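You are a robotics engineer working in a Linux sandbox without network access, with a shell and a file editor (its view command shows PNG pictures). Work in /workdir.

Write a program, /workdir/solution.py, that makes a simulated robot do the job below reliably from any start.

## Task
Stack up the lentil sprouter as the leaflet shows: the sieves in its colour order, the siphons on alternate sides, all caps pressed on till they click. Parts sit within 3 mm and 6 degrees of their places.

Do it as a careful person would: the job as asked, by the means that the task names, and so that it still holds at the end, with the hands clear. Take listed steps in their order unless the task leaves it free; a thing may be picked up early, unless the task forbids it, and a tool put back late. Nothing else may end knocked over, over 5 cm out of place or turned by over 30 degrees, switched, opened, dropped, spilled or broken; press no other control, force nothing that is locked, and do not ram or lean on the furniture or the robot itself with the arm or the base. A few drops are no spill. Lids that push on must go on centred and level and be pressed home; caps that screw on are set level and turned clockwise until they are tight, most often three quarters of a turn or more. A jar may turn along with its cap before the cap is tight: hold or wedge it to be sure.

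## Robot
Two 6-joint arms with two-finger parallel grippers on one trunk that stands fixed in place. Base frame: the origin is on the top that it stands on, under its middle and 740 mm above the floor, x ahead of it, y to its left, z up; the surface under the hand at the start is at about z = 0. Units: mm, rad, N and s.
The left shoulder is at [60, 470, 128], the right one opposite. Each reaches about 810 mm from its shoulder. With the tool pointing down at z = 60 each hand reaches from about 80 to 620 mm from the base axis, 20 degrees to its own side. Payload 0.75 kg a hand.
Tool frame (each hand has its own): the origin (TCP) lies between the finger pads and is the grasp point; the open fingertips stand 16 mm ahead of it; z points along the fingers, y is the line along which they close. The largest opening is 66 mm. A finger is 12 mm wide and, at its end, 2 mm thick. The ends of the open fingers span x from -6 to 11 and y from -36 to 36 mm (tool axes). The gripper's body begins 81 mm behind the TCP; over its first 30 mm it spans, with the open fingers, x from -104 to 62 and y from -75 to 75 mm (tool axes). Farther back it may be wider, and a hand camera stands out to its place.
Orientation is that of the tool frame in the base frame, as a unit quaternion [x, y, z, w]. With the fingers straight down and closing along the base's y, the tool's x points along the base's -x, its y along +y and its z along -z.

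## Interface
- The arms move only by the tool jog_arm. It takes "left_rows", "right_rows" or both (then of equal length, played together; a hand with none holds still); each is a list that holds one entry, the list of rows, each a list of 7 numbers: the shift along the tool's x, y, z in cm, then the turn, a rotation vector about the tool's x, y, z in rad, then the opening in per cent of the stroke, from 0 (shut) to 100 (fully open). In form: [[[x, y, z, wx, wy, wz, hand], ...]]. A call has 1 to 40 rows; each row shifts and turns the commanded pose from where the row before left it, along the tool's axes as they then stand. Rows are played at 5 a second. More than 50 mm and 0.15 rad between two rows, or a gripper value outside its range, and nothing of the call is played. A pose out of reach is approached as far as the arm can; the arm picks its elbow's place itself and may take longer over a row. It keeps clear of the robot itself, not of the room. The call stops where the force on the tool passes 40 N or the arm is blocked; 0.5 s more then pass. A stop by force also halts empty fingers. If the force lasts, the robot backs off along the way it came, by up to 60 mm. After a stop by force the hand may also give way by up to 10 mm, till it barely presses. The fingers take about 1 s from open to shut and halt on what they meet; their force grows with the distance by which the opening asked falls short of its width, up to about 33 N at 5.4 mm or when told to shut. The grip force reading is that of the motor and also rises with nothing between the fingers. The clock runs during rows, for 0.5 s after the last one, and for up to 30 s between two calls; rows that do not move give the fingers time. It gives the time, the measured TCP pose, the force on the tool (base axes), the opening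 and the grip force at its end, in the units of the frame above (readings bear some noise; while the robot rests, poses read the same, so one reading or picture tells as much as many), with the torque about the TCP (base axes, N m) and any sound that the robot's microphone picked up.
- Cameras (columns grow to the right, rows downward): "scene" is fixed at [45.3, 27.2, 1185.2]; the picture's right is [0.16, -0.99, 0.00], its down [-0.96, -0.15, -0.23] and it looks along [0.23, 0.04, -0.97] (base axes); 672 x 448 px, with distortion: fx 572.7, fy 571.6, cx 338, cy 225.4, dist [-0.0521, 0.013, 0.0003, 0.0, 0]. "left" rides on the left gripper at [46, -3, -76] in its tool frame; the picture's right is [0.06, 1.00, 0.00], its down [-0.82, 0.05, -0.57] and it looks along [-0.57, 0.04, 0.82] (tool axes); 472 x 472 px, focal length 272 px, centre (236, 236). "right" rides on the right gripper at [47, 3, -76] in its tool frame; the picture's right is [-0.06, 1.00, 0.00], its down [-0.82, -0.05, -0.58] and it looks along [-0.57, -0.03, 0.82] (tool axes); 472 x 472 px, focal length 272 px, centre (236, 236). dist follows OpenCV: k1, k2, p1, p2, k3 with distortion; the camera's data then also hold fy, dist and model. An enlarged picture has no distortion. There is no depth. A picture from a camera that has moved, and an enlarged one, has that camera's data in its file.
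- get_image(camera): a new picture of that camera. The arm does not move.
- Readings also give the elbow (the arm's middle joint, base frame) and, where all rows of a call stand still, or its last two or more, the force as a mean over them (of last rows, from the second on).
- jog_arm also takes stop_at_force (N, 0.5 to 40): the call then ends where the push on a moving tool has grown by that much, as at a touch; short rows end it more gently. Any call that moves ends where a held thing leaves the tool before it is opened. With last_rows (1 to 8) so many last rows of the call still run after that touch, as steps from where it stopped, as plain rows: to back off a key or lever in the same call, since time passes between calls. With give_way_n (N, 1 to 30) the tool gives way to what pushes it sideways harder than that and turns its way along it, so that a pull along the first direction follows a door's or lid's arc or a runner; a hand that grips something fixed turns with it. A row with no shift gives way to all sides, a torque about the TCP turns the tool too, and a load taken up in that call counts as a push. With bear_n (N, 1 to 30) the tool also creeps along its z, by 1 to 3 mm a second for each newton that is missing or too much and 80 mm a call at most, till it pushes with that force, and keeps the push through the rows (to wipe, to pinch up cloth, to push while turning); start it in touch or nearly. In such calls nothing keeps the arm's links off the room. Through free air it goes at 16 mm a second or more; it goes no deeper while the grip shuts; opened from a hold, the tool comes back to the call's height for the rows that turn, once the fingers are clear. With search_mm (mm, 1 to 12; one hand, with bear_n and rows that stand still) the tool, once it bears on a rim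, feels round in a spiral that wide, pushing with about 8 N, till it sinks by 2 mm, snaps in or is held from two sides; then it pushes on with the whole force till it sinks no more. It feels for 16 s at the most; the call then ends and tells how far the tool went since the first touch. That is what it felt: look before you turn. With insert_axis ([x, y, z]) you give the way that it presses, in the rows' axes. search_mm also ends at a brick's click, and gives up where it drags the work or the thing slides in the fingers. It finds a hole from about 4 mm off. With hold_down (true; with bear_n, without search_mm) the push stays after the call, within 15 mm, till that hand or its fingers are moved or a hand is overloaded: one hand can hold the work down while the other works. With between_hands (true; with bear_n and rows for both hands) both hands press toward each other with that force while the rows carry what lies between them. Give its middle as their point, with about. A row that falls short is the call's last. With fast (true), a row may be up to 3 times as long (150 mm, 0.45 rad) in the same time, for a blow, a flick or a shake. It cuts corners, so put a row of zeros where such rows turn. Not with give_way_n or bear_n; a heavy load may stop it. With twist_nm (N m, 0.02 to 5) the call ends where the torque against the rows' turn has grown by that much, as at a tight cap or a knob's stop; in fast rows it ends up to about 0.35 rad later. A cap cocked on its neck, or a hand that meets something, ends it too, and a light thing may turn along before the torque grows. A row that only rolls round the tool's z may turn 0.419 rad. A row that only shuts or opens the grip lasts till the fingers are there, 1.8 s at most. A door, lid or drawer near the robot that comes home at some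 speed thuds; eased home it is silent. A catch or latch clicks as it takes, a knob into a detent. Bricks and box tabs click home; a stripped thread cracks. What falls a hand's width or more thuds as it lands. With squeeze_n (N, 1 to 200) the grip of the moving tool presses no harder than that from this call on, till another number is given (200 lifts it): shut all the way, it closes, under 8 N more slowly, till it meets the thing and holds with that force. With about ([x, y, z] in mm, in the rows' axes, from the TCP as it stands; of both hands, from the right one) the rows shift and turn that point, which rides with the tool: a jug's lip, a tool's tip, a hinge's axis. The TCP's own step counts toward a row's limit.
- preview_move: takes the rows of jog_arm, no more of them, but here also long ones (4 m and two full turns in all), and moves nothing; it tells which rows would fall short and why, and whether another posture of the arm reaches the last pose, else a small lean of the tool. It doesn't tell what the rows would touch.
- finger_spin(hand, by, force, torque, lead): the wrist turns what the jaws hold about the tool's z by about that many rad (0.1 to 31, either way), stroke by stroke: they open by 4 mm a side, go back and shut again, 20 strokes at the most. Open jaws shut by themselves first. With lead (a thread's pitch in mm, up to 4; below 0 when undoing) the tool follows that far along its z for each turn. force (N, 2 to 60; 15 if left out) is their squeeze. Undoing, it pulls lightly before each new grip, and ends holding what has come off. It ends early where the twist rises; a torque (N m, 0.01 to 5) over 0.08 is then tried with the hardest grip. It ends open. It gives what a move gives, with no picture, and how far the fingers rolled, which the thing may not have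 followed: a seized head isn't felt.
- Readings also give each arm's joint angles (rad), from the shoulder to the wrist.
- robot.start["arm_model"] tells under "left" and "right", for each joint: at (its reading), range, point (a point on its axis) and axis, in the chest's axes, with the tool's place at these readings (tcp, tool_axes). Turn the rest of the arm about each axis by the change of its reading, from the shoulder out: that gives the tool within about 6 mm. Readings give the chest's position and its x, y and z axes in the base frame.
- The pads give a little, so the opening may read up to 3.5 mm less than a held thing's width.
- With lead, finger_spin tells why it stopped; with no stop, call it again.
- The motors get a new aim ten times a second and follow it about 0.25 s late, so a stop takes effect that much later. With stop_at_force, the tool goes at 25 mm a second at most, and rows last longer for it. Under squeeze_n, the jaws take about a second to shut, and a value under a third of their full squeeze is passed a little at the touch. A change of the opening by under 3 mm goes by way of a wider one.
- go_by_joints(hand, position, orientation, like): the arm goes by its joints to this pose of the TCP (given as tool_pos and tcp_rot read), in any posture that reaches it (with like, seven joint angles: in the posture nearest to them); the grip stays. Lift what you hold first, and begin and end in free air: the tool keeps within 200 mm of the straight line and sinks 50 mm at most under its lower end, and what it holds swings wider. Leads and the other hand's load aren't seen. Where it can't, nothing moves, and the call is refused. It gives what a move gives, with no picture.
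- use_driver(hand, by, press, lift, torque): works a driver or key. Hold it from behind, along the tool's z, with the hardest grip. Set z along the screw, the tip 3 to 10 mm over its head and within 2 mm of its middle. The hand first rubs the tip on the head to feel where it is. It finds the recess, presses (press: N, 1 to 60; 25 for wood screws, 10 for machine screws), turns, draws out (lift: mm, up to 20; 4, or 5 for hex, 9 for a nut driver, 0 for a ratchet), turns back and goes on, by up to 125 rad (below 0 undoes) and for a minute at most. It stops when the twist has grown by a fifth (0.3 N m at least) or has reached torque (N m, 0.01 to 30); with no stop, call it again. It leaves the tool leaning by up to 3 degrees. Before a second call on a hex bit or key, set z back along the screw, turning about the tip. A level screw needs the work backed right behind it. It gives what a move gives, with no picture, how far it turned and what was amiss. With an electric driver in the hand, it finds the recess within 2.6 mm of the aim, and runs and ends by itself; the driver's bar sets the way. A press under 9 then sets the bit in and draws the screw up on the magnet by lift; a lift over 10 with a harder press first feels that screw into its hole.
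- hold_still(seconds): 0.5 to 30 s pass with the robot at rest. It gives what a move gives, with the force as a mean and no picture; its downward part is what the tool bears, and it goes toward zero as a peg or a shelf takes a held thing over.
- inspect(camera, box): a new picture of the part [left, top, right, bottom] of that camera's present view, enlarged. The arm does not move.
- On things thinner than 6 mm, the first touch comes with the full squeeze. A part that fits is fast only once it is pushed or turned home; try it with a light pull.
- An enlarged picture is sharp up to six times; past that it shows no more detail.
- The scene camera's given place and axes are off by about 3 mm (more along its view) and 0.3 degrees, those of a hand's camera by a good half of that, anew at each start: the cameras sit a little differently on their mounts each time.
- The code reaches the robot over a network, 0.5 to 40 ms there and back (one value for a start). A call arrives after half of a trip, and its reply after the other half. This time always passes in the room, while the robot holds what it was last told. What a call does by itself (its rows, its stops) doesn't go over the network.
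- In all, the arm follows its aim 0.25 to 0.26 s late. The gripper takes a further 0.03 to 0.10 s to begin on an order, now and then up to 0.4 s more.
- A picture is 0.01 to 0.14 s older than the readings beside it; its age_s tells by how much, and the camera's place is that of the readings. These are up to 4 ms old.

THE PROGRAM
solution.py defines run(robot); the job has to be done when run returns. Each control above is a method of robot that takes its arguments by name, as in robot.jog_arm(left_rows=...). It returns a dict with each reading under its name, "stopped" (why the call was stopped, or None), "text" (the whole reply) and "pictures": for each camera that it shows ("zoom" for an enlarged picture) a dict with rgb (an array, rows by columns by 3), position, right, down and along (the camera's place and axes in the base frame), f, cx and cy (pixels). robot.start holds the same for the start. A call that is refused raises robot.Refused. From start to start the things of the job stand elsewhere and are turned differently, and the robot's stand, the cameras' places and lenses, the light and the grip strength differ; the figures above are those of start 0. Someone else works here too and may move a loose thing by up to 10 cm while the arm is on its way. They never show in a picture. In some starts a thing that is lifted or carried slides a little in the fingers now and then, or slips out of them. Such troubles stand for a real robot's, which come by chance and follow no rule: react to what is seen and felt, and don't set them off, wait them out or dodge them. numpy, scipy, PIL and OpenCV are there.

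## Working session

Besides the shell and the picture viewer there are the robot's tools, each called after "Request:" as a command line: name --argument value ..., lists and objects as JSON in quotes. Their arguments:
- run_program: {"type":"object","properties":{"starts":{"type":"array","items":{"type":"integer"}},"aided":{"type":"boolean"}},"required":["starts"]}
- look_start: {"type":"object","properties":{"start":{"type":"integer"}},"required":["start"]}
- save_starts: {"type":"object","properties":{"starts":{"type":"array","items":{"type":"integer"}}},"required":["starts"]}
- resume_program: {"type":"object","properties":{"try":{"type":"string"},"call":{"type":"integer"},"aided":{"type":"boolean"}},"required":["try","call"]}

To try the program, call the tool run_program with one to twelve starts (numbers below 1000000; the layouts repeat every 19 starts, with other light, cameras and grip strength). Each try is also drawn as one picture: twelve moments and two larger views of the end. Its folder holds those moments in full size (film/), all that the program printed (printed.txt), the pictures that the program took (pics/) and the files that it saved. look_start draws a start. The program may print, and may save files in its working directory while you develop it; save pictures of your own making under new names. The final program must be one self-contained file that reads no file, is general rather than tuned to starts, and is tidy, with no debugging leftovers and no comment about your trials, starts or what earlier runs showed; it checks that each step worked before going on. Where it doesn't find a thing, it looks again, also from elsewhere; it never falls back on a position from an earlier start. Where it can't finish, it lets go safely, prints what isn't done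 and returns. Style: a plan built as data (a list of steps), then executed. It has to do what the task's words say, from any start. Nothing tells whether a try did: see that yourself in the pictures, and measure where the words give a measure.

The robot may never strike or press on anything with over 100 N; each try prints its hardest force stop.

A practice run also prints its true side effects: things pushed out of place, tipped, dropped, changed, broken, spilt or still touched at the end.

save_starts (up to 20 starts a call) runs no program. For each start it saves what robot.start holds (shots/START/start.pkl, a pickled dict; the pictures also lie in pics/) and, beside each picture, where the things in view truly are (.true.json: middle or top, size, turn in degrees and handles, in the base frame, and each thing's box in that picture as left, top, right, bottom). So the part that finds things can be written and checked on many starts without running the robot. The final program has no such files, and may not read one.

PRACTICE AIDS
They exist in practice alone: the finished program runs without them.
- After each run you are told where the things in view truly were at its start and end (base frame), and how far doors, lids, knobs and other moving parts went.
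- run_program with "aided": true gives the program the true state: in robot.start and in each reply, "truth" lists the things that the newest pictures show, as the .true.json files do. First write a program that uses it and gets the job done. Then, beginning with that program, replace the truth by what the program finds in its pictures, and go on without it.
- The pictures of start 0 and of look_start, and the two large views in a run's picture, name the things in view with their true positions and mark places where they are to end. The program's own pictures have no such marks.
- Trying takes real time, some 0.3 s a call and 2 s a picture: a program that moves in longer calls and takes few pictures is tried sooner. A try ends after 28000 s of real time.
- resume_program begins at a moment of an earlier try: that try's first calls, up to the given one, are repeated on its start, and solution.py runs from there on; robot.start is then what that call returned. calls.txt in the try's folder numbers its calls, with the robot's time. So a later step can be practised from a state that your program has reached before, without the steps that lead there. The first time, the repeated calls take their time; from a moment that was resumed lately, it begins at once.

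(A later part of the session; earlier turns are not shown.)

```bash
cd /workdir && cat src/d_arm.py src/e_belief.py src/f_cell.py
```

```text
# ---------------------------------------------------------------- the arms

AXES = np.array([(0, 0, 1), (0, 1, 0), (0, 1, 0), (0, 0, 1), (0, 1, 0), (0, 0, 1)], float)
LINKS = np.array([(0, 0, 0), (59.55, 0, 300), (0, 0, 200), (0, 0, 100), (0, 0, 104.8), (0, 0, 95)])
LOWEST = np.array([-2.9, -1.2, 0.36, -2.9, 0.25, -2.9])
HIGHEST = np.array([2.9, 1.17, 2.75, 2.9, 2.12, 2.9])
DOWN = np.diag([-1.0, 1.0, -1.0, 1.0])
STROKE = 66.0
TABLE = ((20, 720), (-600, 720))

# What is unknown of an arm: its joints' zeros, their bending under load, where its base
# stands, and a remainder at the tool that changes from place to place.
ZEROS, BENDING, BASE, SLACK = slice(0, 6), slice(6, 12), slice(12, 15), slice(15, 21)
SLACK_DOUBT = spread(0.8, 0.25 * DEG)
ARM_DOUBT = block_diag(spread(np.array([1.5, 1, 1]) * DEG, np.array([3.5, 2.5, 2.5]) * DEG),
                       spread(0.05 * DEG, 0.4 * DEG), np.diag([6, 6, 4]) ** 2, SLACK_DOUBT)


def chain(joints):
    """The tool's pose and the joints' places and axes, all from the shoulder."""
    turn, place, places, axes = np.eye(3), np.zeros(3), [], []
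    for axis, link, angle in zip(AXES, LINKS, joints):
        places.append(place)
        axes.append(turn @ axis)
        turn = turn @ rot(axis * angle)
        place = place + turn @ link
    return pose(place, turn), np.array(places), np.array(axes)


def unchain(tool):
    """Joint angles for a tool pose; beyond reach the elbow comes out straight."""
    x, y, z = tool[:3, 3] - LINKS[4:, 2].sum() * tool[:3, 2]
    upper, fore, kink = norm(LINKS[1]), LINKS[2:4, 2].sum(), np.arctan2(*LINKS[1, ::2])
    cosine = (x * x + y * y + z * z - upper ** 2 - fore ** 2) / (2 * upper * fore)
    elbow = np.arccos(np.clip(cosine, -1, 1))
    waist = np.arctan2(y, x)
    raised = np.arctan2(np.hypot(x, y), z) - np.arctan2(np.sin(elbow), upper / fore + np.cos(elbow))
    wrist = (rot(UP * waist) @ rot(AXES[1] * (raised + elbow))).T @ tool[:3, :3]
    return np.array([waist, raised - kink, elbow + kink, np.arctan2(wrist[1, 2], wrist[0, 2]),
                     tilt_of(wrist), np.arctan2(wrist[2, 1], -wrist[2, 0])])


def loads(joints):
    """The hand's weight as a torque on each joint, in hand weights times 100 mm."""
    _, places, axes = chain(joints)
    arms = places[5] - places
    return (axes[:, 1] * arms[:, 0] - axes[:, 0] * arms[:, 1]) / 100


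def sag_and_friction(joints):
    """How far each joint hangs from its aim, and how far to either side of that it sticks."""
    load = loads(joints)
    return (load * (0, 4.9, 2, 8, 3, 0) / 1000,
            ((2, 4.5, 3, 2, 3, 2.5) + abs(load) * (0, 3.2, 1, 2, 1, 0)) / 1000)


@cache
def hand_balls(gap):
    """Balls (centre and radius, in the tool's frame) that fill the fingers and the hand."""
    balls = [(x, side * (gap / 2 + y), 15 - back, radius)
             for side in (1, -1) for back in (0, 5, 11, 19, 29, 42)
             for radius in [0.9 + 0.17 * back]
             for x, y in ((-1.9 - 0.36 * back + radius, radius),
                          (8 + 0.19 * back - radius, 1.6 + 0.48 * back - radius))]
    balls += [(x, side * (gap / 2 + y), z, 19) for side in (1, -1)
              for x, y, z in ((-15, 15, -52), (5, 22, -52), (-12, 26, -80), (8, 26, -80))]
    balls += [(0, y, -115, 34) for y in (-40, 0, 40)]
    balls += [(40, 0, -98, 22), (-50, 0, -125, 25), (-80, 0, -112, 33), (0, 0, -160, 40)]
    return np.array(balls)


FINGER = np.array([(8.6, -0.4, 16.4), (8.6, 2.4, 16.4), (-2.8, -0.4, 16.4), (-30, -0.4, -55),
                   (19, 22, -40), (29, 50, -55), (-45, 50, -55)])


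class Arm:
    """One arm: its readings, the pose that it is told, and the errors of its model."""

    def __init__(self, cell, name, side):
        self.cell, self.name, self.side = cell, name, side
        self.shoulder = np.array([60.0, 470.0 * side, 128.0])
        self.errors = np.zeros(len(ARM_DOUBT))
        self.slot = cell.belief.enrol(self, ARM_DOUBT)
        self.opening = self.gap = STROKE
        self.load = None
        start = cell.robot.start
        self.joints = self.told(self.tool_in(start))
        self.aim, self.in_step = self.tool_in(start), False
        self.mount = inv(self.tool_in(start)) @ camera_of(start["pictures"][name])
        self.lens = Body(cell.belief, self.mount, spread(1.8, 0.25 * DEG), self)

    @property
    def other(self):
        return next(arm for arm in self.cell.arms if arm is not self)

    def tool_in(self, reply):
        return pose(reply[self.name + "_tool_pos"],
                    Rotation.from_quat(reply[self.name + "_tcp_rot"]).as_matrix())

    def told(self, tool):
        """The joint angles that the robot itself links with a tool pose."""
        return unchain(shifted(tool, -self.shoulder))

    def nominal(self, joints):
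        return shifted(chain(joints)[0], self.shoulder)

    def tool_at(self, joints):
        """Where the tool truly is at these readings."""
        bent = joints + self.errors[ZEROS] + self.errors[BENDING] * loads(joints)
        return nudged(shifted(self.nominal(bent), self.errors[BASE]), self.errors[SLACK])

    def joints_for(self, tool):
        """The readings at which the tool truly has this pose."""
        bent = self.told(shifted(nudged(tool, -self.errors[SLACK]), -self.errors[BASE]))
        joints = bent - self.errors[ZEROS]
        return joints - self.errors[BENDING] * loads(joints)

    @property
    def frame(self):
        return self.tool_at(self.joints)

    def rates(self):
        tool, places, axes = chain(self.joints + self.errors[ZEROS])
        by_joint = np.vstack([np.cross(axes, tool[:3, 3] - places).T, axes.T])
        rates = np.zeros((6, len(self.cell.belief.doubt)))
        rates[:, self.slot] = np.c_[by_joint, by_joint * loads(self.joints), np.eye(6, 3), np.eye(6)]
        return rates

    def correct(self, step):
        self.errors += step

    def note(self, tool):
        """Takes in a reading of the tool's pose."""
        joints = self.told(tool)
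        way = norm((joints - self.joints) * (400, 400, 300, 200, 200, 100))
        kept = np.exp(-way / 2000 - (way / 200) ** 2)
        self.errors[SLACK] *= kept
        self.cell.belief.fade(self.slot[SLACK], kept, SLACK_DOUBT)
        self.joints = joints

    def balls(self, joints, gap):
        """Balls that fill the hand and, after them, the arm."""
        tool, places, _ = chain(joints + self.errors[ZEROS])
        base = self.shoulder + self.errors[BASE]
        hand = hand_balls(round(gap))
        limbs = base + np.vstack([np.linspace(places[4], places[2], 7),
                                  np.linspace(places[2], places[0], 6)[1:]])
        return np.c_[np.vstack([apply(self.tool_at(joints), hand[:, :3]), limbs]),
                     np.r_[hand[:, 3], np.full(len(limbs), 42)]]

    def line(self, *tools):
        """Joint angles along straight lines through these tool poses."""
        path = [self.joints_for(tools[0])]
        for start, end in zip(tools, tools[1:]):
            step = offset(end, start)
            count = int(norm(step * (1, 1, 1, 200, 200, 200)) / 15) + 1
            path += [self.joints_for(nudged(start, step * k / count)) for k in range(1, count + 1)]
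        return path

    def aims_along(self, path, pace):
        """One aim a row that takes the joints along path in spite of sag and friction."""
        path = np.array([self.joints, *path])
        path = np.vstack([np.linspace(a, b, 5) for a, b in zip(path, path[1:])])
        tools = [chain(joints)[0] for joints in path]
        steps = np.array([offset(b, a) for a, b in zip(tools, tools[1:])])
        lengths = np.max([norm(steps[:, :3], axis=1), 300 * norm(steps[:, 3:], axis=1),
                          280 * abs(np.diff(path, axis=0)).max(1)], axis=0)
        marks = np.r_[0, np.cumsum(lengths + 1e-9)]
        speeds = [0.35, 0.7, *np.ones(max(0, int(np.ceil(marks[-1] / pace - 2.2)))), 0.7, 0.35, 0.1]
        lead = self.told(self.aim) - self.joints + sag_and_friction(self.joints)[0]
        aims, last = [self.told(self.aim)], self.joints
        for mark in np.cumsum(speeds) / sum(speeds) * marks[-1]:
            joints = np.array([np.interp(mark, marks, angles) for angles in path.T])
            sag, friction = sag_and_friction(joints)
            stuck = np.clip(lead, -friction - 0.004, friction + 0.004) * np.exp(-30 * abs(joints - last))
            lead = np.clip(lead + 4 * (joints - last),
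                           np.minimum(-friction, stuck), np.maximum(friction, stuck))
            step = offset(chain(joints - sag + lead)[0], chain(aims[-1])[0])
            count = 1 + int(max(norm(step[:3]) / 48, norm(step[3:]) / 0.145))
            aims += list(np.linspace(aims[-1], joints - sag + lead, count + 1)[1:])
            last = joints
        return aims[1:]

    def play(self, aims, **options):
        """Sends joint aims as rows, rounded as the robot rounds them."""
        for first in range(0, len(aims), 40):
            rows = []
            for joints in aims[first:first + 40]:
                step = inv(self.aim) @ self.nominal(joints)
                shift, turn = np.round(step[:3, 3] / 10, 2), np.round(rotvec(step), 4)
                self.aim = self.aim @ pose(10 * shift, rot(turn))
                rows.append([float(v) for v in (*shift, *turn, 100 * self.opening / STROKE)])
            reply = self.cell.call("jog_arm", **{self.name + "_rows": [rows]}, **options)
            if options or reply["stopped"] or any("out of reach" in key for key in reply):
                self.aim, self.in_step = self.nominal(self.joints), False
                if not options:
                    raise Trouble(f"the {self.name} arm stopped short: {reply['stopped']}")
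        return reply

    def follow(self, path, pace=36.0):
        return self.play(self.aims_along(path, pace))

    def move(self, *tools, pace=12.0):
        return self.follow(self.line(self.frame, *tools)[1:], pace)

    def grip(self, opening):
        rows = int(abs(opening - self.gap) / 12) + 3
        self.opening = opening
        return self.play([self.told(self.aim)] * rows)

    def get_in_step(self):
        """Makes the robot's commanded pose known again; needs free air round the hand."""
        self.aim = self.nominal(self.joints - sag_and_friction(self.joints)[0])
        self.cell.call("go_by_joints", hand=self.name, position=self.aim[:3, 3].tolist(),
                       orientation=Rotation.from_matrix(self.aim[:3, :3]).as_quat().tolist())
        self.in_step = True

    def posture(self, bearing, radius, height, lean=0.0, roll=0.0):
        """Joint angles by degrees toward the other arm, reach, height, outward lean and roll."""
        turn = rot(AXES[1] * -lean * DEG) @ DOWN[:3, :3] @ rot(UP * roll * self.side * DEG)
        return unchain(flat(0, 0, 0, -self.side * bearing * DEG)
                       @ pose((radius, 0, height - self.shoulder[2]), turn))


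# ---------------------------------------------------------------- what is believed

class Trouble(Exception):
    """A step did not work; it may be tried again."""


class Belief:
    """One Kalman filter over the errors of the arms, the cameras and the things."""

    def __init__(self):
        self.doubt = np.zeros((0, 0))
        self.members = []

    def enrol(self, member, doubt):
        self.members.append(member)
        self.doubt = block_diag(self.doubt, doubt)
        return np.arange(len(self.doubt) - len(doubt), len(self.doubt))

    def fade(self, slot, kept, fresh):
        self.doubt[slot] *= kept
        self.doubt[:, slot] *= kept
        self.doubt[np.ix_(slot, slot)] += (1 - kept ** 2) * fresh

    def loosen(self, bodies, doubt):
        """Allows that these bodies have moved as one, about the place of the first."""
        rates = np.zeros((len(self.doubt), 6))
        for body in bodies:
            rates[body.slot] = lever(body.local[:3, 3] - bodies[0].local[:3, 3])
        self.doubt += rates @ doubt @ rates.T

    def between(self, body, other):
        """How the errors show in the pose of body relative to other, and that pose's doubt."""
        rates = body.rates() - lever(body.place - other.frame[:3, 3]) @ other.rates()
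        return rates, rates @ self.doubt @ rates.T

    def absorb(self, rates, step, information, pull):
        """Takes in a fit that lay step away from what was expected; far ones count less."""
        noise = spread(0.15 + 0.05 * norm(step[:3]), 0.1 * DEG + 0.05 * norm(step[3:]))
        gain = self.doubt @ rates.T @ inv(np.eye(6) + information @ (rates @ self.doubt @ rates.T + noise))
        change = gain @ (information @ step + pull)
        self.doubt -= gain @ information @ rates @ self.doubt
        self.doubt = (self.doubt + self.doubt.T) / 2
        for member in self.members:
            member.correct(change[member.slot])


class Body:
    """Something with a pose, in the room or riding on a hand."""

    def __init__(self, belief, local, doubt, hand=None, shape=None):
        self.belief, self.local, self.hand, self.shape = belief, local, hand, shape
        self.slot = belief.enrol(self, doubt)
        self.merit = 0.0        # how well it has matched its shape
        self.facing = 0.0       # how sure it is that its ends are not mixed up

    @property
    def frame(self):
        return self.hand.frame @ self.local if self.hand else self.local

    @property
    def place(self):
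        return self.frame[:3, 3]

    def rates(self):
        if self.hand is None:
            return np.eye(6, len(self.belief.doubt), self.slot[0])
        tool = self.hand.frame
        rates = lever(self.place - tool[:3, 3]) @ self.hand.rates()
        rates[:, self.slot] = twice(tool)
        return rates

    def correct(self, step):
        self.local = nudged(self.local, step)

    def pass_to(self, hand):
        """From now on it rides on that hand or, with None, rests in the room."""
        frame, change = self.frame, np.eye(len(self.belief.doubt))
        change[self.slot] = (twice(hand.frame).T @ self.belief.between(self, hand)[0] if hand
                             else self.rates())
        self.belief.doubt = change @ self.belief.doubt @ change.T
        self.hand, self.local = hand, inv(hand.frame) @ frame if hand else frame


# ---------------------------------------------------------------- looking

class Fingertips:
    """The edges of the fingers that their own camera sees; it stands in for a Shape."""

    tint = -unit(np.ones(3))
    EDGES = (((7, 0, 15.8), (-0.9, 0, 15.8), (0, -1, 0)),
             ((-2.44, 0.15, 14.3), (-14.9, 3.6, -20.2), (0, -1, 0)),
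             ((8.16, 1.98, 14.8), (12.72, 13.43, -9.2), (1, 0, 0)))

    def __init__(self, gap):
        self.gap = gap
        self.solids = self.opaque = [self]

    def outline(self, _):
        pieces = [np.array(np.broadcast_arrays(np.linspace(a, b, 16) + (0, self.gap / 2, 0),
                                               unit(np.subtract(b, a)), out)) * (1, side, 1)
                  for a, b, out in self.EDGES for side in (1, -1)]
        return np.concatenate(pieces, axis=1)

    @staticmethod
    def hides(points, *_):
        return np.zeros(len(points), bool)


ON_TABLE = spread((6, 6, 0.2), (0.002, 0.002, 0.1))


def slots_along_y(view, frame):
    """Above zero if a sieve's slots run along its y axis, below zero if along its x axis."""
    ticks = np.arange(-28, 28, 0.5)
    points = apply(frame, np.dstack(np.meshgrid(ticks, ticks, [5.0])))
    if view.scale(frame[:3, 3]) < 1.2 or not view.sees(points[::10, ::10].reshape(-1, 3)).all():
        return 0.0
    grey = np.log(sample(view.rgb, view.pixels(points)).mean(2) + 25)
    fine = cv2.GaussianBlur(grey, (0, 0), 0.7) - cv2.GaussianBlur(grey, (0, 0), 1.6)
    across, along = np.median(fine, axis=0).std(), np.median(fine, axis=1).std()
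    return (across - along) / (across + along + 0.01)


class Cell:
    """The robot and what it has seen of the table."""

    def __init__(self, robot):
        self.robot, self.belief = robot, Belief()
        self.overview = robot.start["pictures"]["scene"]
        self.lens = Body(self.belief, camera_of(self.overview), spread(4, 0.35 * DEG))
        self.arms = [Arm(self, "left", 1), Arm(self, "right", -1)]
        self.things = []
        self.stack = []

    def call(self, name, **arguments):
        reply = getattr(self.robot, name)(**arguments)
        for arm in self.arms:
            arm.note(arm.tool_in(reply))
            arm.gap = reply[arm.name + "_finger_gap"]
        return reply

    def all_of(self, shape):
        return [thing for thing in self.things if thing.shape is shape]

    def view_from(self, arm):
        picture = self.robot.get_image(camera=arm.name)["pictures"][arm.name]
        arm.note(camera_of(picture) @ inv(arm.mount))
        view = View(picture, arm.lens)
        view.balls = arm.other.balls(arm.other.joints, arm.other.gap)
        if arm.lens.merit < 3 and arm.gap > STROKE - 2:
            tips = Body(self.belief, np.eye(4), spread(0.05, 0.001), arm, Fingertips(arm.gap))
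            arm.lens.merit += self.measure(view, tips).support
        for side in (1, -1):
            pixels = view.pixels(apply(arm.frame, (FINGER + (0, arm.gap / 2, 0)) * (1, side, 1)))
            cv2.fillConvexPoly(view.blocked, cv2.convexHull(np.round(pixels).astype(np.int32)), 1)
        return view

    def zoom(self, point, scale):
        """The scene camera's view round a point, with about scale pixels to a millimetre."""
        whole = View(self.overview, self.lens)
        size = np.array(whole.blocked.shape[::-1])
        half = size / 2 * np.clip(whole.scale(point) / scale, 1 / 6, 1)
        aside = whole.pixels(point) - whole.centre
        bent = 1 + self.overview.get("dist", [0])[0] * min(norm(aside / whole.focal), 1) ** 2
        middle = np.clip(whole.centre + aside * bent, half, size - half)
        box = np.r_[middle - half, middle + half].round(1).tolist()
        view = View(self.robot.inspect(camera="scene", box=box)["pictures"]["zoom"], self.lens)
        view.balls = np.vstack([arm.balls(arm.joints, arm.gap) for arm in self.arms])
        return view

    def tiles(self):
        """Enlarged views that together show as much of the table as the scene camera can."""
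        spots = np.array(list(itertools.product(*[spaced(low + 60, high - 60, 40)
                                                  for low, high in TABLE], [20])))
        whole = View(self.overview, self.lens)
        spots = spots[whole.shows(whole.pixels(spots), 20)]
        while len(spots):
            pixels = whole.pixels(spots)
            inner = np.outer([whole.scale(spot) for spot in spots], (250, 150))
            within = (abs(pixels[:, None] - pixels) < inner[:, None]).all(2)
            best = (within.sum(1) * within[:, pixels.sum(1).argmin()]).argmax()
            yield self.zoom(spots[best], 1.1)
            spots = spots[~within[best]]

    def covers(self, view, frame, but=None):
        """The things that may stand between the camera and a pose."""
        ray = unit(view.eye - frame[:3, 3])
        return [(thing.shape, thing.frame) for thing in self.things if thing is not but
                and norm(np.cross(thing.place - frame[:3, 3], ray)) < 1.8 * thing.shape.girth + 90]

    def measure(self, view, thing, enough=0.55):
        """Looks for a thing near its expected pose and, if it shows there, learns from that."""
        rates, doubt = self.belief.between(thing, view.lens)
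        guess, view.camera = thing.frame, view.lens.frame
        found = locate(view, thing.shape, guess, doubt + spread(0.2, 0.15 * DEG),
                       self.covers(view, guess, thing))
        if found.support > enough:
            trust = found.support * min(2.0, 150 / found.count)
            self.belief.absorb(rates, offset(found.pose, guess),
                               trust * found.information, trust * found.pull)
            view.camera = view.lens.frame
        return found

    def tell_ends_apart(self, view, thing, found):
        """Turns a thing's pose round if its marks match better that way."""
        turn = flat(0, 0, 0, thing.shape.period)
        if thing.shape in SIEVES.values():
            evidence = slots_along_y(view, found.pose)
        else:
            other = found.pose @ turn
            evidence = found.share * (found.detail - fit(
                view, thing.shape, other, spread(0.3, 0.3 * DEG), (), other, 1).detail)
        thing.facing += evidence * view.scale(thing.place) ** 2
        if thing.facing < 0:
            thing.local, thing.facing = thing.local @ turn, -thing.facing

    def review(self, view, things=None):
        """Measures the things that a picture should show well; returns the fits."""
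        shares = {thing: view.sees(apply(thing.frame, thing.shape.skin)).mean()
                  for thing in things or self.loose() + self.stack[-1:]}
        fits = {}
        for thing in sorted(shares, key=lambda thing: -shares[thing] * len(thing.shape.skin)):
            if shares[thing] > (0 if things else 0.6) and view.scale(thing.place) > 0.5:
                fits[thing] = found = self.measure(view, thing, 0.5 if things else 0.7)
                if found.support > 0.7 and thing.shape.period and thing in self.loose():
                    self.tell_ends_apart(view, thing, found)
        for thing in self.loose():
            if thing in fits and fits[thing].support < 0.5 and contour(
                    view, thing.shape, thing.frame, self.covers(view, thing.frame, thing))[3] > 0.7:
                self.things.remove(thing)
        return fits

    def loose(self):
        return [thing for thing in self.things
                if thing.shape is not LEAFLET and not thing.hand and thing not in self.stack]

    def missing(self):
        return [shape for shape, count in PARTS.items() if len(self.all_of(shape)) < count]

    def taken(self, shape, frame):
        """Whether a known thing stands where this one would."""
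        return any(norm(thing.place[:2] - frame[:2, 3]) < 0.7 * (thing.shape.girth + shape.girth)
                   for thing in self.things if not thing.hand and thing.shape is not LEAFLET)

    def discover(self, views):
        """Looks all over these pictures for the parts that are missing."""
        sightings = []
        for view, shape in itertools.product(views, self.missing()):
            view.camera = view.lens.frame
            for guess in likely_places(view, shape, PARTS[shape] + 4):
                if self.taken(shape, guess) or view.scale(guess[:3, 3]) < 0.6:
                    continue
                rates = lever(guess[:3, 3] - view.eye) @ view.lens.rates()
                found = locate(view, shape, guess, ON_TABLE / 3 + rates @ self.belief.doubt @ rates.T,
                               self.covers(view, guess))
                merit = found.support * found.share ** 0.4
                if merit > 0.7 and colour_of(found.colour) == shape.colour:
                    sightings.append((merit, view, shape, inv(view.camera) @ found.pose))
        for _, view, shape, seen in sorted(sightings, key=lambda sighting: -sighting[0]):
            view.camera = view.lens.frame
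            frame = view.camera @ seen
            ray = frame[:3, 3] - view.eye
            frame = flat(*(view.eye - ray * view.eye[2] / ray[2]), yaw_of(frame))
            if shape in self.missing() and not self.taken(shape, frame):
                self.add(view, shape, frame, ON_TABLE)

    def add(self, view, shape, frame, doubt):
        thing = Body(self.belief, frame, doubt, shape=shape)
        self.things.append(thing)
        found = self.review(view, [thing]).get(thing, Fit(frame))
        thing.merit = found.support

    def discover_leaflet(self, view):
        """The leaflet leans back somewhere along the far side of the table."""
        facing_robot = flat(0, 0, 0, -90 * DEG) @ pose(turn=rot((60 * DEG, 0, 0)))
        doubt = spread((50, 110, 3), np.array([0.3, 1, 6]) * DEG)
        found = locate(view, LEAFLET, shifted(facing_robot, (TABLE[0][1] - 110, 60, 140)), doubt)
        if found.support > 0.6 and found.share > 0.35:
            self.add(view, LEAFLET, found.pose, spread(4, DEG))
```

```bash
cd /workdir && cat src/g_plan.py src/h_skills.py dev/rec.py dev/s3.py dev/mk.sh dev/play.py dev/p1.py
```

```text
# ---------------------------------------------------------------- grasps and ways

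FIXTURES = [(Shape("fixture", "white", [solid]), flat(*place)) for solid, place in (
    (block(900, 1500, 1, -100, 0), (330, 50)),
    (post(110, 0, 90), (0, 0)), (post(70, 0, 900), (-5, 0)),
    (post(220, 0, 40), (60, 470)), (post(220, 0, 40), (60, -470)))]
PAD = np.array([2.5, 0.0, 9.0])
LEANS = np.arange(-48, 49, 8) * DEG


class Obstacles:
    """What an arm must keep clear of."""

    def __init__(self, arm, without=(), extra=()):
        bodies = [*FIXTURES, *extra, *[(thing.shape, thing.frame) for thing in arm.cell.things
                                       if thing.hand is not arm and thing not in without]]
        self.hulls = np.vstack([shape.hull for shape, _ in bodies]).T[..., None]
        self.backs = np.array([inv(frame) for shape, frame in bodies for _ in shape.hull])
        self.arm = arm

    def room(self, balls):
        """The free distance round each ball."""
        x, y, z = (self.backs[:, :3, :3] @ balls[:, :3].T + self.backs[:, :3, 3:]).transpose(1, 0, 2)
        centre, _, long, wide, inner, bottom, outer, top = self.hulls
        dx, dy = abs(x - centre) - long, abs(y) - wide
        radius = np.hypot(np.maximum(dx, 0), np.maximum(dy, 0)) + np.minimum(np.maximum(dx, dy), 0)
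        aside = np.maximum(radius - outer, np.where(inner > FILLED, inner - radius, FILLED))
        above = np.maximum(z - top, bottom - z)
        apart = np.hypot(np.maximum(aside, 0), np.maximum(above, 0))
        return (apart + np.minimum(np.maximum(aside, above), 0)).min(0) - balls[:, 3]

    def cost(self, tool, gap, rise):
        """How awkward it is to come down by rise onto a tool pose; infinite if impossible."""
        ends = np.array([self.arm.joints_for(shifted(tool, UP * up)) for up in (0, rise)])
        slack = np.minimum(ends - LOWEST, HIGHEST - ends).min(0)
        if slack.min() < 0 or np.ptp(ends, axis=0).max() > 1.2:
            return np.inf
        balls = np.vstack([self.arm.balls(joints, gap) for joints in ends])
        spare = (self.room(balls) / (1.5 + 0.25 * balls[:, 3])).min()
        if spare < 1:
            return np.inf
        return 3 / spare ** 2 + 3 * np.exp(-slack / (0.1, 0.1, 0.25, 0.1, 0.1, 0.1)).sum() \
            + 0.05 * ends[0, 5] ** 2


@dataclass(eq=False)
class Grasp:
    tool: np.ndarray        # in the thing's frame
    width: float
    family: tuple           # grasps of one family differ only by a symmetry of the thing
    cost: float

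    @property
    def opening(self):
        return min(self.width + 17, STROKE)


@cache
def grasps(shape, from_below=False):
    round_about = np.arange(0, 360, 20)
    if shape is TRAY:
        holds = [((x, y, 30), 3, [turn + half], cost) for side in (1, -1) for half in (0, 180)
                 for x, y, turn, cost in ((0, side * 41.1, 0, 0), (25, side * 41.1, 0, 0.8),
                                          (-25, side * 41.1, 0, 0.8), (side * 58.6, 0, 90, 0.5))]
    elif shape is LID:
        holds = [((0, 0, 22), 14, [turn], 0) for turn in (90, 270)]
        holds += [((0, 0, 22), 34, [turn], 1.5) for turn in (0, 180)]
    elif shape is FUNNEL:
        holds = [((0, 0, 6), 50, round_about, 0) if from_below else ((0, 0, 39), 12, round_about, 0)]
    elif shape in (CAP, VENT):
        holds = [((0, 0, 13 if shape is CAP else 11.5), 2 * shape.girth, round_about, 0)]
    else:
        holds = [((0, 0, 15), 12, [turn, turn + 180], 0) for turn in range(0, 180, 20)]
    upright = np.eye(4) if from_below else DOWN
    return [Grasp(flat(*point, turn * DEG) @ upright @ pose(turn=rot((0, -lean, 0))) @ pose(-PAD),
                  width, (index, lean), cost + ((lean + 4 * DEG) / (26 * DEG)) ** 2)
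            for index, (point, width, turns, cost) in enumerate(holds)
            for turn in turns for lean in LEANS]


@dataclass
class Route:
    cost: float = np.inf
    arm: Arm = None
    taking: Grasp = None
    putting: Grasp = None


LIFT = 65.0


def best_of_families(obstacles, frame, options, rise, spare):
    """For each family its cheapest grasp of a thing at frame, the fingers open by spare."""
    best = {}
    for grasp in options:
        cost = obstacles.cost(frame @ grasp.tool, min(grasp.width + spare, STROKE), rise)
        if cost < best.get(grasp.family, [np.inf])[0]:
            best[grasp.family] = cost, grasp
    return best


def best_route(cell, thing, source, target, rise):
    """The arm and the grasps that best take a thing from one pose to another."""
    routes = [Route()]
    for arm in cell.arms:
        obstacles = Obstacles(arm, [thing])
        puts = best_of_families(obstacles, target, grasps(thing.shape), rise, 7)
        takes = best_of_families(obstacles, source,
                                 [g for g in grasps(thing.shape) if g.family in puts], LIFT, 17)
        routes += [Route(grasp.cost + cost + puts[family][0], arm, grasp, puts[family][1])
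                   for family, (cost, grasp) in takes.items()]
    return min(routes, key=lambda route: route.cost)


def free_spots(cell, thing):
    """Free places on the table that both arms reach, the handiest first."""
    spots = np.array(list(itertools.product(range(120, 420, 20), range(-200, 201, 20), [100], [0])), float)
    room = np.full(len(spots), 60.0)
    for shape, frame in FIXTURES[1:] + [(t.shape, t.frame) for t in cell.things if t is not thing]:
        apart = norm(spots[:, None, :2] - apply(frame, shape.skin)[:, :2], axis=2).min(1)
        room = np.minimum(room, apart - norm(thing.shape.skin[:, :2], axis=1).max())
        room[norm(spots[:, :2] - frame[:2, 3], axis=1) < shape.girth] = 0
    reach = np.max([norm(spots[:, :2] - arm.shoulder[:2], axis=1) for arm in cell.arms], axis=0)
    from_stack = norm(spots[:, :2] - cell.stack[0].place[:2], axis=1)
    chosen = []
    for index in np.argsort(reach - 2 * room - np.minimum(from_stack, 200)):
        if room[index] > 10 and all(norm(spots[index, :2] - spot) > 50 for spot in chosen):
            chosen.append(spots[index, :2])
    return chosen


def between_balls(some, others):
    return (norm(some[:, None, :3] - others[:, :3], axis=2) - some[:, 3:] - others[:, 3]).min()


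def lookout(arm, points, distance, busy):
    """Joint angles from which an arm's camera sees these points past the busy balls."""
    obstacles, middle = Obstacles(arm), points.mean(0)
    toward = np.arctan2(*(middle - arm.shoulder)[1::-1])
    ahead = arm.mount[:3, 3] + distance * unit(np.array([-0.14, 0, 1]))
    options = [(np.inf, None)]
    for bearing, lean in itertools.product(np.arange(-60, 61, 15) * DEG, np.arange(5, 60, 10) * DEG):
        tool = flat(*middle, toward + bearing) @ pose(turn=rot((0, -lean, 0))) @ DOWN @ pose(-ahead)
        joints = arm.joints_for(tool)
        if between_balls(arm.balls(joints, STROKE), busy) > 35:
            lost = behind_balls(busy, points, apply(tool, arm.mount[:3, 3])).mean()
            options.append((obstacles.cost(tool, STROKE, 0) + 8 * lost + 0.3 * abs(bearing)
                            + 3 * (lean - 35 * DEG) ** 2, joints))
    return min(options, key=lambda option: option[0])[1]


def way_to(arm, goal):
    """Joint waypoints that bring an arm and its load to goal, clear of everything."""
    obstacles, fence = Obstacles(arm), arm.other.balls(arm.other.joints, arm.other.gap)
    load = apply(arm.load.local, arm.load.shape.skin) if arm.load else np.zeros((0, 3))

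    def room(joints):
        balls = np.vstack([arm.balls(joints, max(arm.gap, arm.opening)),
                           np.c_[apply(arm.tool_at(joints), load), np.zeros(len(load))]])
        return min(obstacles.room(balls).min(), between_balls(balls, fence))

    ends = [(joints, arm.tool_at(joints), room(joints)) for joints in (arm.joints, goal)]

    def clear(a, b):
        return all(room(joints) > min(22, *[spare - 3 + 40 * abs(joints - end).max()
                                            for end, _, spare in ends])
                   for joints in np.linspace(a, b, int((abs(b - a) * (25, 25, 25, 12, 12, 7)).max()) + 2))

    def beside(joints, tool):
        inward = unit((arm.shoulder - tool[:3, 3]) * (1, 1, 0))
        vias = [arm.joints_for(shifted(tool, inward * back + UP * up))
                for back in (0, 50, 120, 220) for up in (0, 40, 100, 170, 240)]
        return [via for via in vias if (via > LOWEST - 0.04).all() and (via < HIGHEST + 0.04).all()
                and abs(via - joints).max() < 2]

    ways = [[arm.joints, a, b, goal] for a in beside(*ends[0][:2]) for b in beside(*ends[1][:2])]
    ways.sort(key=lambda way: norm(np.diff(way, axis=0) * (2, 2, 2, 1, 1, 0.3), axis=1).sum())
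    known = cache(lambda a, b: clear(np.array(a), np.array(b)))
    for way in ways:
        if all(known(tuple(way[k]), tuple(way[k + 1])) for k in (0, 2, 1)):
            return way[1:]
    raise Trouble(f"there is no clear way for the {arm.name} arm")


# ---------------------------------------------------------------- skills

HOME = (0, 260, 300)
FIRST_LOOKS = ((40, 400, 250, 0, 0), (55, 500, 280, 20, 0), (60, 380, 200, 0, 90), (20, 430, 230, 10, -70))
SEARCH = [(bearing, radius, 270, (radius - 400) / 9)
          for radius, bearings in ((230, (10, 75)), (320, (85, 45, 0)), (410, (0, 40, 75)),
                                   (490, (68, 35, 0)), (570, (5, 30, 60)))
          for bearing in bearings]


def travel(arm, joints):
    if not arm.in_step:
        arm.get_in_step()
    arm.follow(way_to(arm, joints))


def go_home(arm):
    if abs(arm.joints - arm.posture(*HOME)).max() > 0.1:
        travel(arm, arm.posture(*HOME))


def look_round_from(arm, posture):
    go_home(arm.other)
    arm.opening = STROKE
    if Obstacles(arm).room(arm.balls(arm.posture(*posture), STROKE)).min() > 30:
        travel(arm, arm.posture(*posture))
        view = arm.cell.view_from(arm)
        arm.cell.review(view)
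        arm.cell.discover([view])


def survey(cell):
    for arm in cell.arms:
        go_home(arm)
    cell.discover_leaflet(cell.zoom(np.array([TABLE[0][1] - 100, 100, 130]), 0.7))
    cell.discover(list(cell.tiles()))
    for arm, posture in itertools.product(cell.arms, FIRST_LOOKS):
        look_round_from(arm, posture)
    for arm, posture in itertools.product(cell.arms[::-1], SEARCH):
        if cell.missing():
            look_round_from(arm, posture)


def settle(arm, tool, within, tries=4):
    """Steers the pads to within (sideways, upright) millimetres of a pose."""
    for _ in range(tries):
        arm.move(tool, pace=8)
        miss = apply(tool, PAD) - apply(arm.frame, PAD)
        trace("settle", miss)
        if norm(miss[:2]) < within[0] and abs(miss[2]) < within[1]:
            return True
    return False


def attach(arm, thing, grasp):
    """The shut pads have centred the thing and squared it up."""
    thing.pass_to(arm)
    closing, axis = np.array([0.0, 1.0, 0.0]), thing.local[:3, 2]
    across = (thing.local @ grasp.tool)[:3, 1] if thing.shape in (TRAY, LID) else closing - axis * axis[1]
    point = apply(thing.local @ grasp.tool, PAD)
    thing.local = pose(point * (1, 0, 1), rot(np.cross(across, closing))) @ shifted(thing.local, -point)
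    spin = lever(thing.local[:3, 3] - PAD)
    arm.cell.belief.fade(thing.slot, 0, spin @ spread((0.7, 0.3, 0.7), DEG) @ spin.T)
    arm.load = thing


def take(arm, thing, grasp):
    cell = arm.cell

    def over(height):
        return shifted(thing.frame @ grasp.tool, UP * height)

    go_home(arm.other)
    arm.opening = min(grasp.opening + 15, STROKE)
    travel(arm, arm.joints_for(over(LIFT)))
    cell.belief.loosen([thing], spread((1, 1, 0), (0, 0, DEG * bool(thing.shape.period))))
    view = cell.view_from(arm)
    before = thing.frame
    show("hover", view, cell.review(view, [thing]))
    if thing not in cell.things or norm(offset(thing.frame, before)[3:]) > 0.5:
        raise Trouble(f"the {thing.shape.name} does not lie as expected")
    arm.opening = grasp.opening
    arm.move(over(24))
    view = cell.view_from(arm)
    show("near", view, cell.review(view, [thing]))
    settle(arm, over(0), (1.5, 2))
    arm.grip(0)
    trace("gap", arm.gap)
    attach(arm, thing, grasp)
    arm.move(shifted(arm.frame, UP * LIFT), pace=16)
    view = cell.view_from(arm)
    show("held", view, cell.review(view, [thing]))


def watch(arm, thing, base, seat, rise):
    """Sends the other arm to where its camera shows the thing coming down on its seat."""
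    target = base.frame @ seat
    busy = np.vstack([arm.balls(arm.joints_for(shifted(target @ inv(thing.local), UP * up)), arm.gap)
                      for up in (0, rise)] + [arm.balls(arm.joints, arm.gap)])
    points = np.vstack([apply(target, thing.shape.skin), apply(base.frame, base.shape.solids[0].rings[0][::9])])
    joints = lookout(arm.other, points, 220, busy)
    if joints is not None:
        arm.other.opening = STROKE
        travel(arm.other, joints)



import pickle,time,sys
np.set_printoptions(precision=2,suppress=True,linewidth=200)
class Rec:
    def __init__(s,robot):
        s._r=robot;s.start=robot.start;s.Refused=robot.Refused;s.log=[('start',{},s._strip(robot.start))]
    def _strip(s,r):
        return {**{k:v for k,v in r.items() if k!='pictures'},'pictures':{c:{k:v for k,v in p.items() if k!='rgb'} for c,p in (r.get('pictures') or {}).items()}}
    def __getattr__(s,n):
        if n.startswith('_'): raise AttributeError(n)
        def f(**kw):
            r=getattr(s._r,n)(**kw);s.log.append((n,kw,s._strip(r)));return r
        return f
    def save(s): pickle.dump(s.log,open('log.pkl','wb'))
import builtins,io,os
SHAPES={s.name:s for s in [*PARTS,LEAFLET]}
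REC=[None]
def trace(*a): print(f'[{len(REC[0].log)-1+REC[0].first}]' if REC[0] else '',*a,file=TR,flush=True)
TR=open('trace.txt','w') if not os.path.exists('src') else sys.stdout
def show(tag,view,fits):
    trace(tag,'H' if view.lens.hand else 'S',*['%s %.2f/%.2f'%(t.shape.name[:5],f.support,f.share) for t,f in fits.items()])
    im=cv2.resize(view.rgb[...,::-1].astype(np.uint8),None,fx=2,fy=2,interpolation=cv2.INTER_CUBIC)
    for (t,f),col in zip(fits.items(),[(255,0,255),(255,255,0),(0,255,255)]*9):
        for u in view.pixels(contour(view,t.shape,t.frame)[0]): cv2.circle(im,tuple(np.round(((u+.5)*2-.5)*16).astype(int)),16,col,-1,cv2.LINE_AA,4)
    if REC[0]: cv2.imwrite('v%04d_%s_%s.jpg'%(len(REC[0].log)-1+REC[0].first,view.lens.hand.name[0] if view.lens.hand else 'S',tag),im)
class Pk(pickle.Pickler):
    def persistent_id(s,o):
        if isinstance(o,Shape): return o.name
        if isinstance(o,Rec): return 'robot'
        if isinstance(o,type) and o.__name__ in globals() and globals()[o.__name__] is o and o.__module__==Rec.__module__: return 'class '+o.__name__
class Un(pickle.Unpickler):
    def persistent_load(s,n): return REC[0] if n=='robot' else globals()[n[6:]] if n.startswith('class ') else SHAPES[n]
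def checkpoint(cell,state):
    a=cell.arms[0]
    if REC[0].log[-1][0]!='jog_arm': cell.call('hold_still',seconds=.5)
    Pk(open('ck%d.pkl'%(len(REC[0].log)-1+REC[0].first),'wb')).dump((cell,state));trace('CHECKPOINT',state)
def begin(robot):
    robot=REC[0]=Rec(robot);robot.first=0
    if RESUME:
        robot.first=RESUME[1];return Un(open('/workdir/runs/%s/ck%d.pkl'%RESUME,'rb')).load()
    return Cell(robot),None
def truth_off(name,z):
    for n,k,r in REC[0].log[::-1][:2]:
        for t in r.get('truth') or []:
            if name in t['name'] and abs(t['centre'][2]-z)<15 and t['centre'][2]>30: return t['centre'],t['yaw'],t['tilt'],t['foot_top_z']
def run(robot):
    cell,k0=begin(robot);rng=np.random.default_rng(0)
    try:
        if k0 is None:
            survey(cell);k0=0;pan=cell.all_of(PAN)[0];cell.stack=[pan]
            if np.sin(yaw_of(pan.frame))>0: pan.local=pan.local@flat(0,0,0,np.pi)
        steps=[(TRAY,flat(0,0,33),7),(SIEVES['green'],flat(BED_X,0,7),33),(CAP,flat(42,0,7),33),(TRAY,flat(0,0,33,np.pi),7),(LID,flat(0,0,33,np.pi),7),(VENT,flat(39,0,11),20)]
        for k,(shape,seat,entry) in list(enumerate(steps))[k0:]:
            checkpoint(cell,k)
            base=[t for t in cell.stack if t.shape in(PAN,TRAY,LID)][-1]
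            for _ in range(3):
              try:
                r,t=min(((best_route(cell,t,t.frame,base.frame@seat,entry+22),t) for t in cell.loose() if t.shape is shape),key=lambda x:x[0].cost);trace(shape.name,r.cost,r.arm.name,r.taking.family)
                take(r.arm,t,r.taking);break
              except Trouble as e: trace(e)
            seat=seat@r.putting.tool@inv(r.taking.tool);arm=r.arm
            over=lambda h,d=0:shifted(base.frame@seat@inv(t.local),UP*h+d)
            def look(tag):
                for view in (cell.view_from(arm.other),cell.view_from(arm)): show(tag,view,cell.review(view,[t,base]))
                trace('off',tag,offset(t.frame,base.frame@seat)/(1,1,1,DEG,DEG,DEG),base.place,truth_off(shape.name[-3:],t.place[2]+shape.skin[:,2].max()/2))
            watch(arm,t,base,seat,entry+22);travel(arm,arm.joints_for(over(entry+22)));look('high')
            for d in ([0,1,1,1.5,1.5,2,2,3,0] if shape in(TRAY,LID) else [0]):
                a=rng.uniform(0,6.28);d=d*np.array([np.cos(a),np.sin(a),0])
                e=entry if shape not in(CAP,VENT) else 14
                arm.move(over(e+12,d));look('mid');arm.move(over(e+3,d),pace=6);look('entry')
                if shape in(CAP,VENT):
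                    arm.move(over(8),pace=3)
                    q=arm.play([arm.told(arm.aim)]*5,bear_n=15,search_mm=4,insert_axis=(-arm.frame[2,:3]).tolist());trace('press',q.get('heard'))
                else: arm.move(over(-1,d),pace=3)
                cell.belief.loosen(cell.stack,spread((1,1,0),(0,0,DEG)));cell.belief.loosen([t],spread(1,1.5*DEG));look('down')
            arm.grip(r.taking.width+7);t.pass_to(None);arm.load=None;cell.stack.append(t)
            arm.move(shifted(arm.frame,UP*(entry+25)));cell.belief.loosen([t],spread((1.5,1.5,3),3*DEG));look('end')
    finally: REC[0].save()
#!/bin/bash
# mk.sh main.py [run call]
cd /workdir; { cat src/*.py; if [ -n "$2" ]; then echo "RESUME=('$2',$3)"; else echo "RESUME=None"; fi; cat dev/rec.py $1; } > solution.py; python3 -c "import solution"
import sys,glob,pickle,json,time
exec(compile(''.join(open(f).read() for f in sorted(glob.glob('/workdir/src/*.py'))),'all.py','exec'))
open('/workdir/all.py','w').write(''.join(open(f).read() for f in sorted(glob.glob('/workdir/src/*.py'))))
sys.path.insert(0,'dev');from tile import tile
np.set_printoptions(precision=2,suppress=True,linewidth=200)
cv2.setNumThreads(1)
def load_run(run):
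    log=pickle.load(open(f'runs/{run}/log.pkl','rb'));files=sorted(glob.glob(f'runs/{run}/pics/*.png'),key=lambda f:int(f.split('/')[-1].split('_')[0]))
    files=[f for f in files if '/000_' not in f];k=0
    for n,kw,r in log:
        for c,p in r['pictures'].items():
            if n=='start': p['file']=f'runs/{run}/pics/000_{c}.png'
            elif k<len(files): p['file']=files[k];assert files[k].endswith(c+'.png'),(files[k],c);k+=1
    return log
def fill(r):
    return {**r,'pictures':{c:{**p,'rgb':cv2.imread(p['file'])[...,::-1].copy()} for c,p in r['pictures'].items()}}
class Replay:
    class Refused(Exception): pass
    def __init__(s,run):
        s.log=load_run(run);s.start=fill(s.log[0][2]);s.k=0
    def __getattr__(s,n):
        if n.startswith('_'): raise AttributeError(n)
        def f(**kw):
            s.k+=1;assert s.log[s.k][0]==n,(s.k,n,s.log[s.k][0]);return fill(s.log[s.k][2])
        return f
def draw(view,items,k=1,im=None,col=(255,0,255)):
    if im is None: im=cv2.resize(view.rgb[...,::-1].astype(np.uint8),None,fx=k,fy=k,interpolation=cv2.INTER_CUBIC)
    for shape,frame in items:
        for u in view.pixels(contour(view,shape,frame)[0]): cv2.circle(im,tuple(np.round(((u+.5)*k-.5)*16).astype(int)),8,col,-1,cv2.LINE_AA,4)
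    return im
exec(open('dev/play.py').read())
NAMES={s.name:s for s in [*PARTS,LEAFLET]}
def layouts():
    L={}
    for f in 'ab':
        for r,(T,e) in pickle.load(open(f'dev/lay{f}.pkl','rb')).items():
            if len(T)==20: L.setdefault(int(r[9:])%19,[(NAMES[n],F) for n,F,m,_ in T])
    for k in range(19):
        if k in L: continue
        th=max((json.load(open(f'shots/{s}/pics/000_scene.true.json'))['things'] for s in(k,k+19)),key=len)
        L[k]=[(next(s for n,s in NAMES.items() if n in t['name'].replace(' seed','')),flat(*t['centre'][:2],0,t['yaw']*DEG)) for t in th]+[L[0][0]]
    return L
def make(k,L):
    class R: start=pickle.load(open(f'shots/{k}/start.pkl','rb'))
    cell=Cell(R)
    cell.things=[Body(cell.belief,F,ON_TABLE,shape=s) for s,F in L[k]];cell.stack=cell.all_of(PAN)
    for a in cell.arms: a.joints=a.posture(0,260,300)
    return cell
if __name__=='__main__':
  L=layouts()
  for k in range(int(sys.argv[1]),19,2):
    cell=make(k,L);pan=cell.stack[0];base=pan.frame
    if np.sin(yaw_of(base))>0: base=base@flat(0,0,0,np.pi)
    steps=[]
    for i,c in enumerate(['green','orange','blue','yellow','purple']):
        T=base@flat(0,0,33*(i+1),np.pi*i);steps+=[(TRAY,T,30),(SIEVES[c],T@flat(BED_X,0,9),52),(CAP,T@flat(42,0,9),52)]
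    T=base@flat(0,0,198);steps+=[(LID,T,30),(VENT,T@flat(39,0,11),35)];o=[];t0=time.time()
    for shape,T,rise in steps:
        c=[t for t in cell.loose() if t.shape is shape]
        if not c: continue
        t=min(c,key=lambda t:norm(t.place-pan.place));r=best_route(cell,t,t.frame,T,rise)
        o.append(shape.name[0]+('%s%d/%.0f'%(r.arm.name[0].upper(),r.taking.family[1]/DEG,r.cost) if r.arm else '--'))
        t.local=T;cell.stack.append(t)
    print(k,pan.place[:2].round(),round(time.time()-t0),' '.join(o),flush=True)
```

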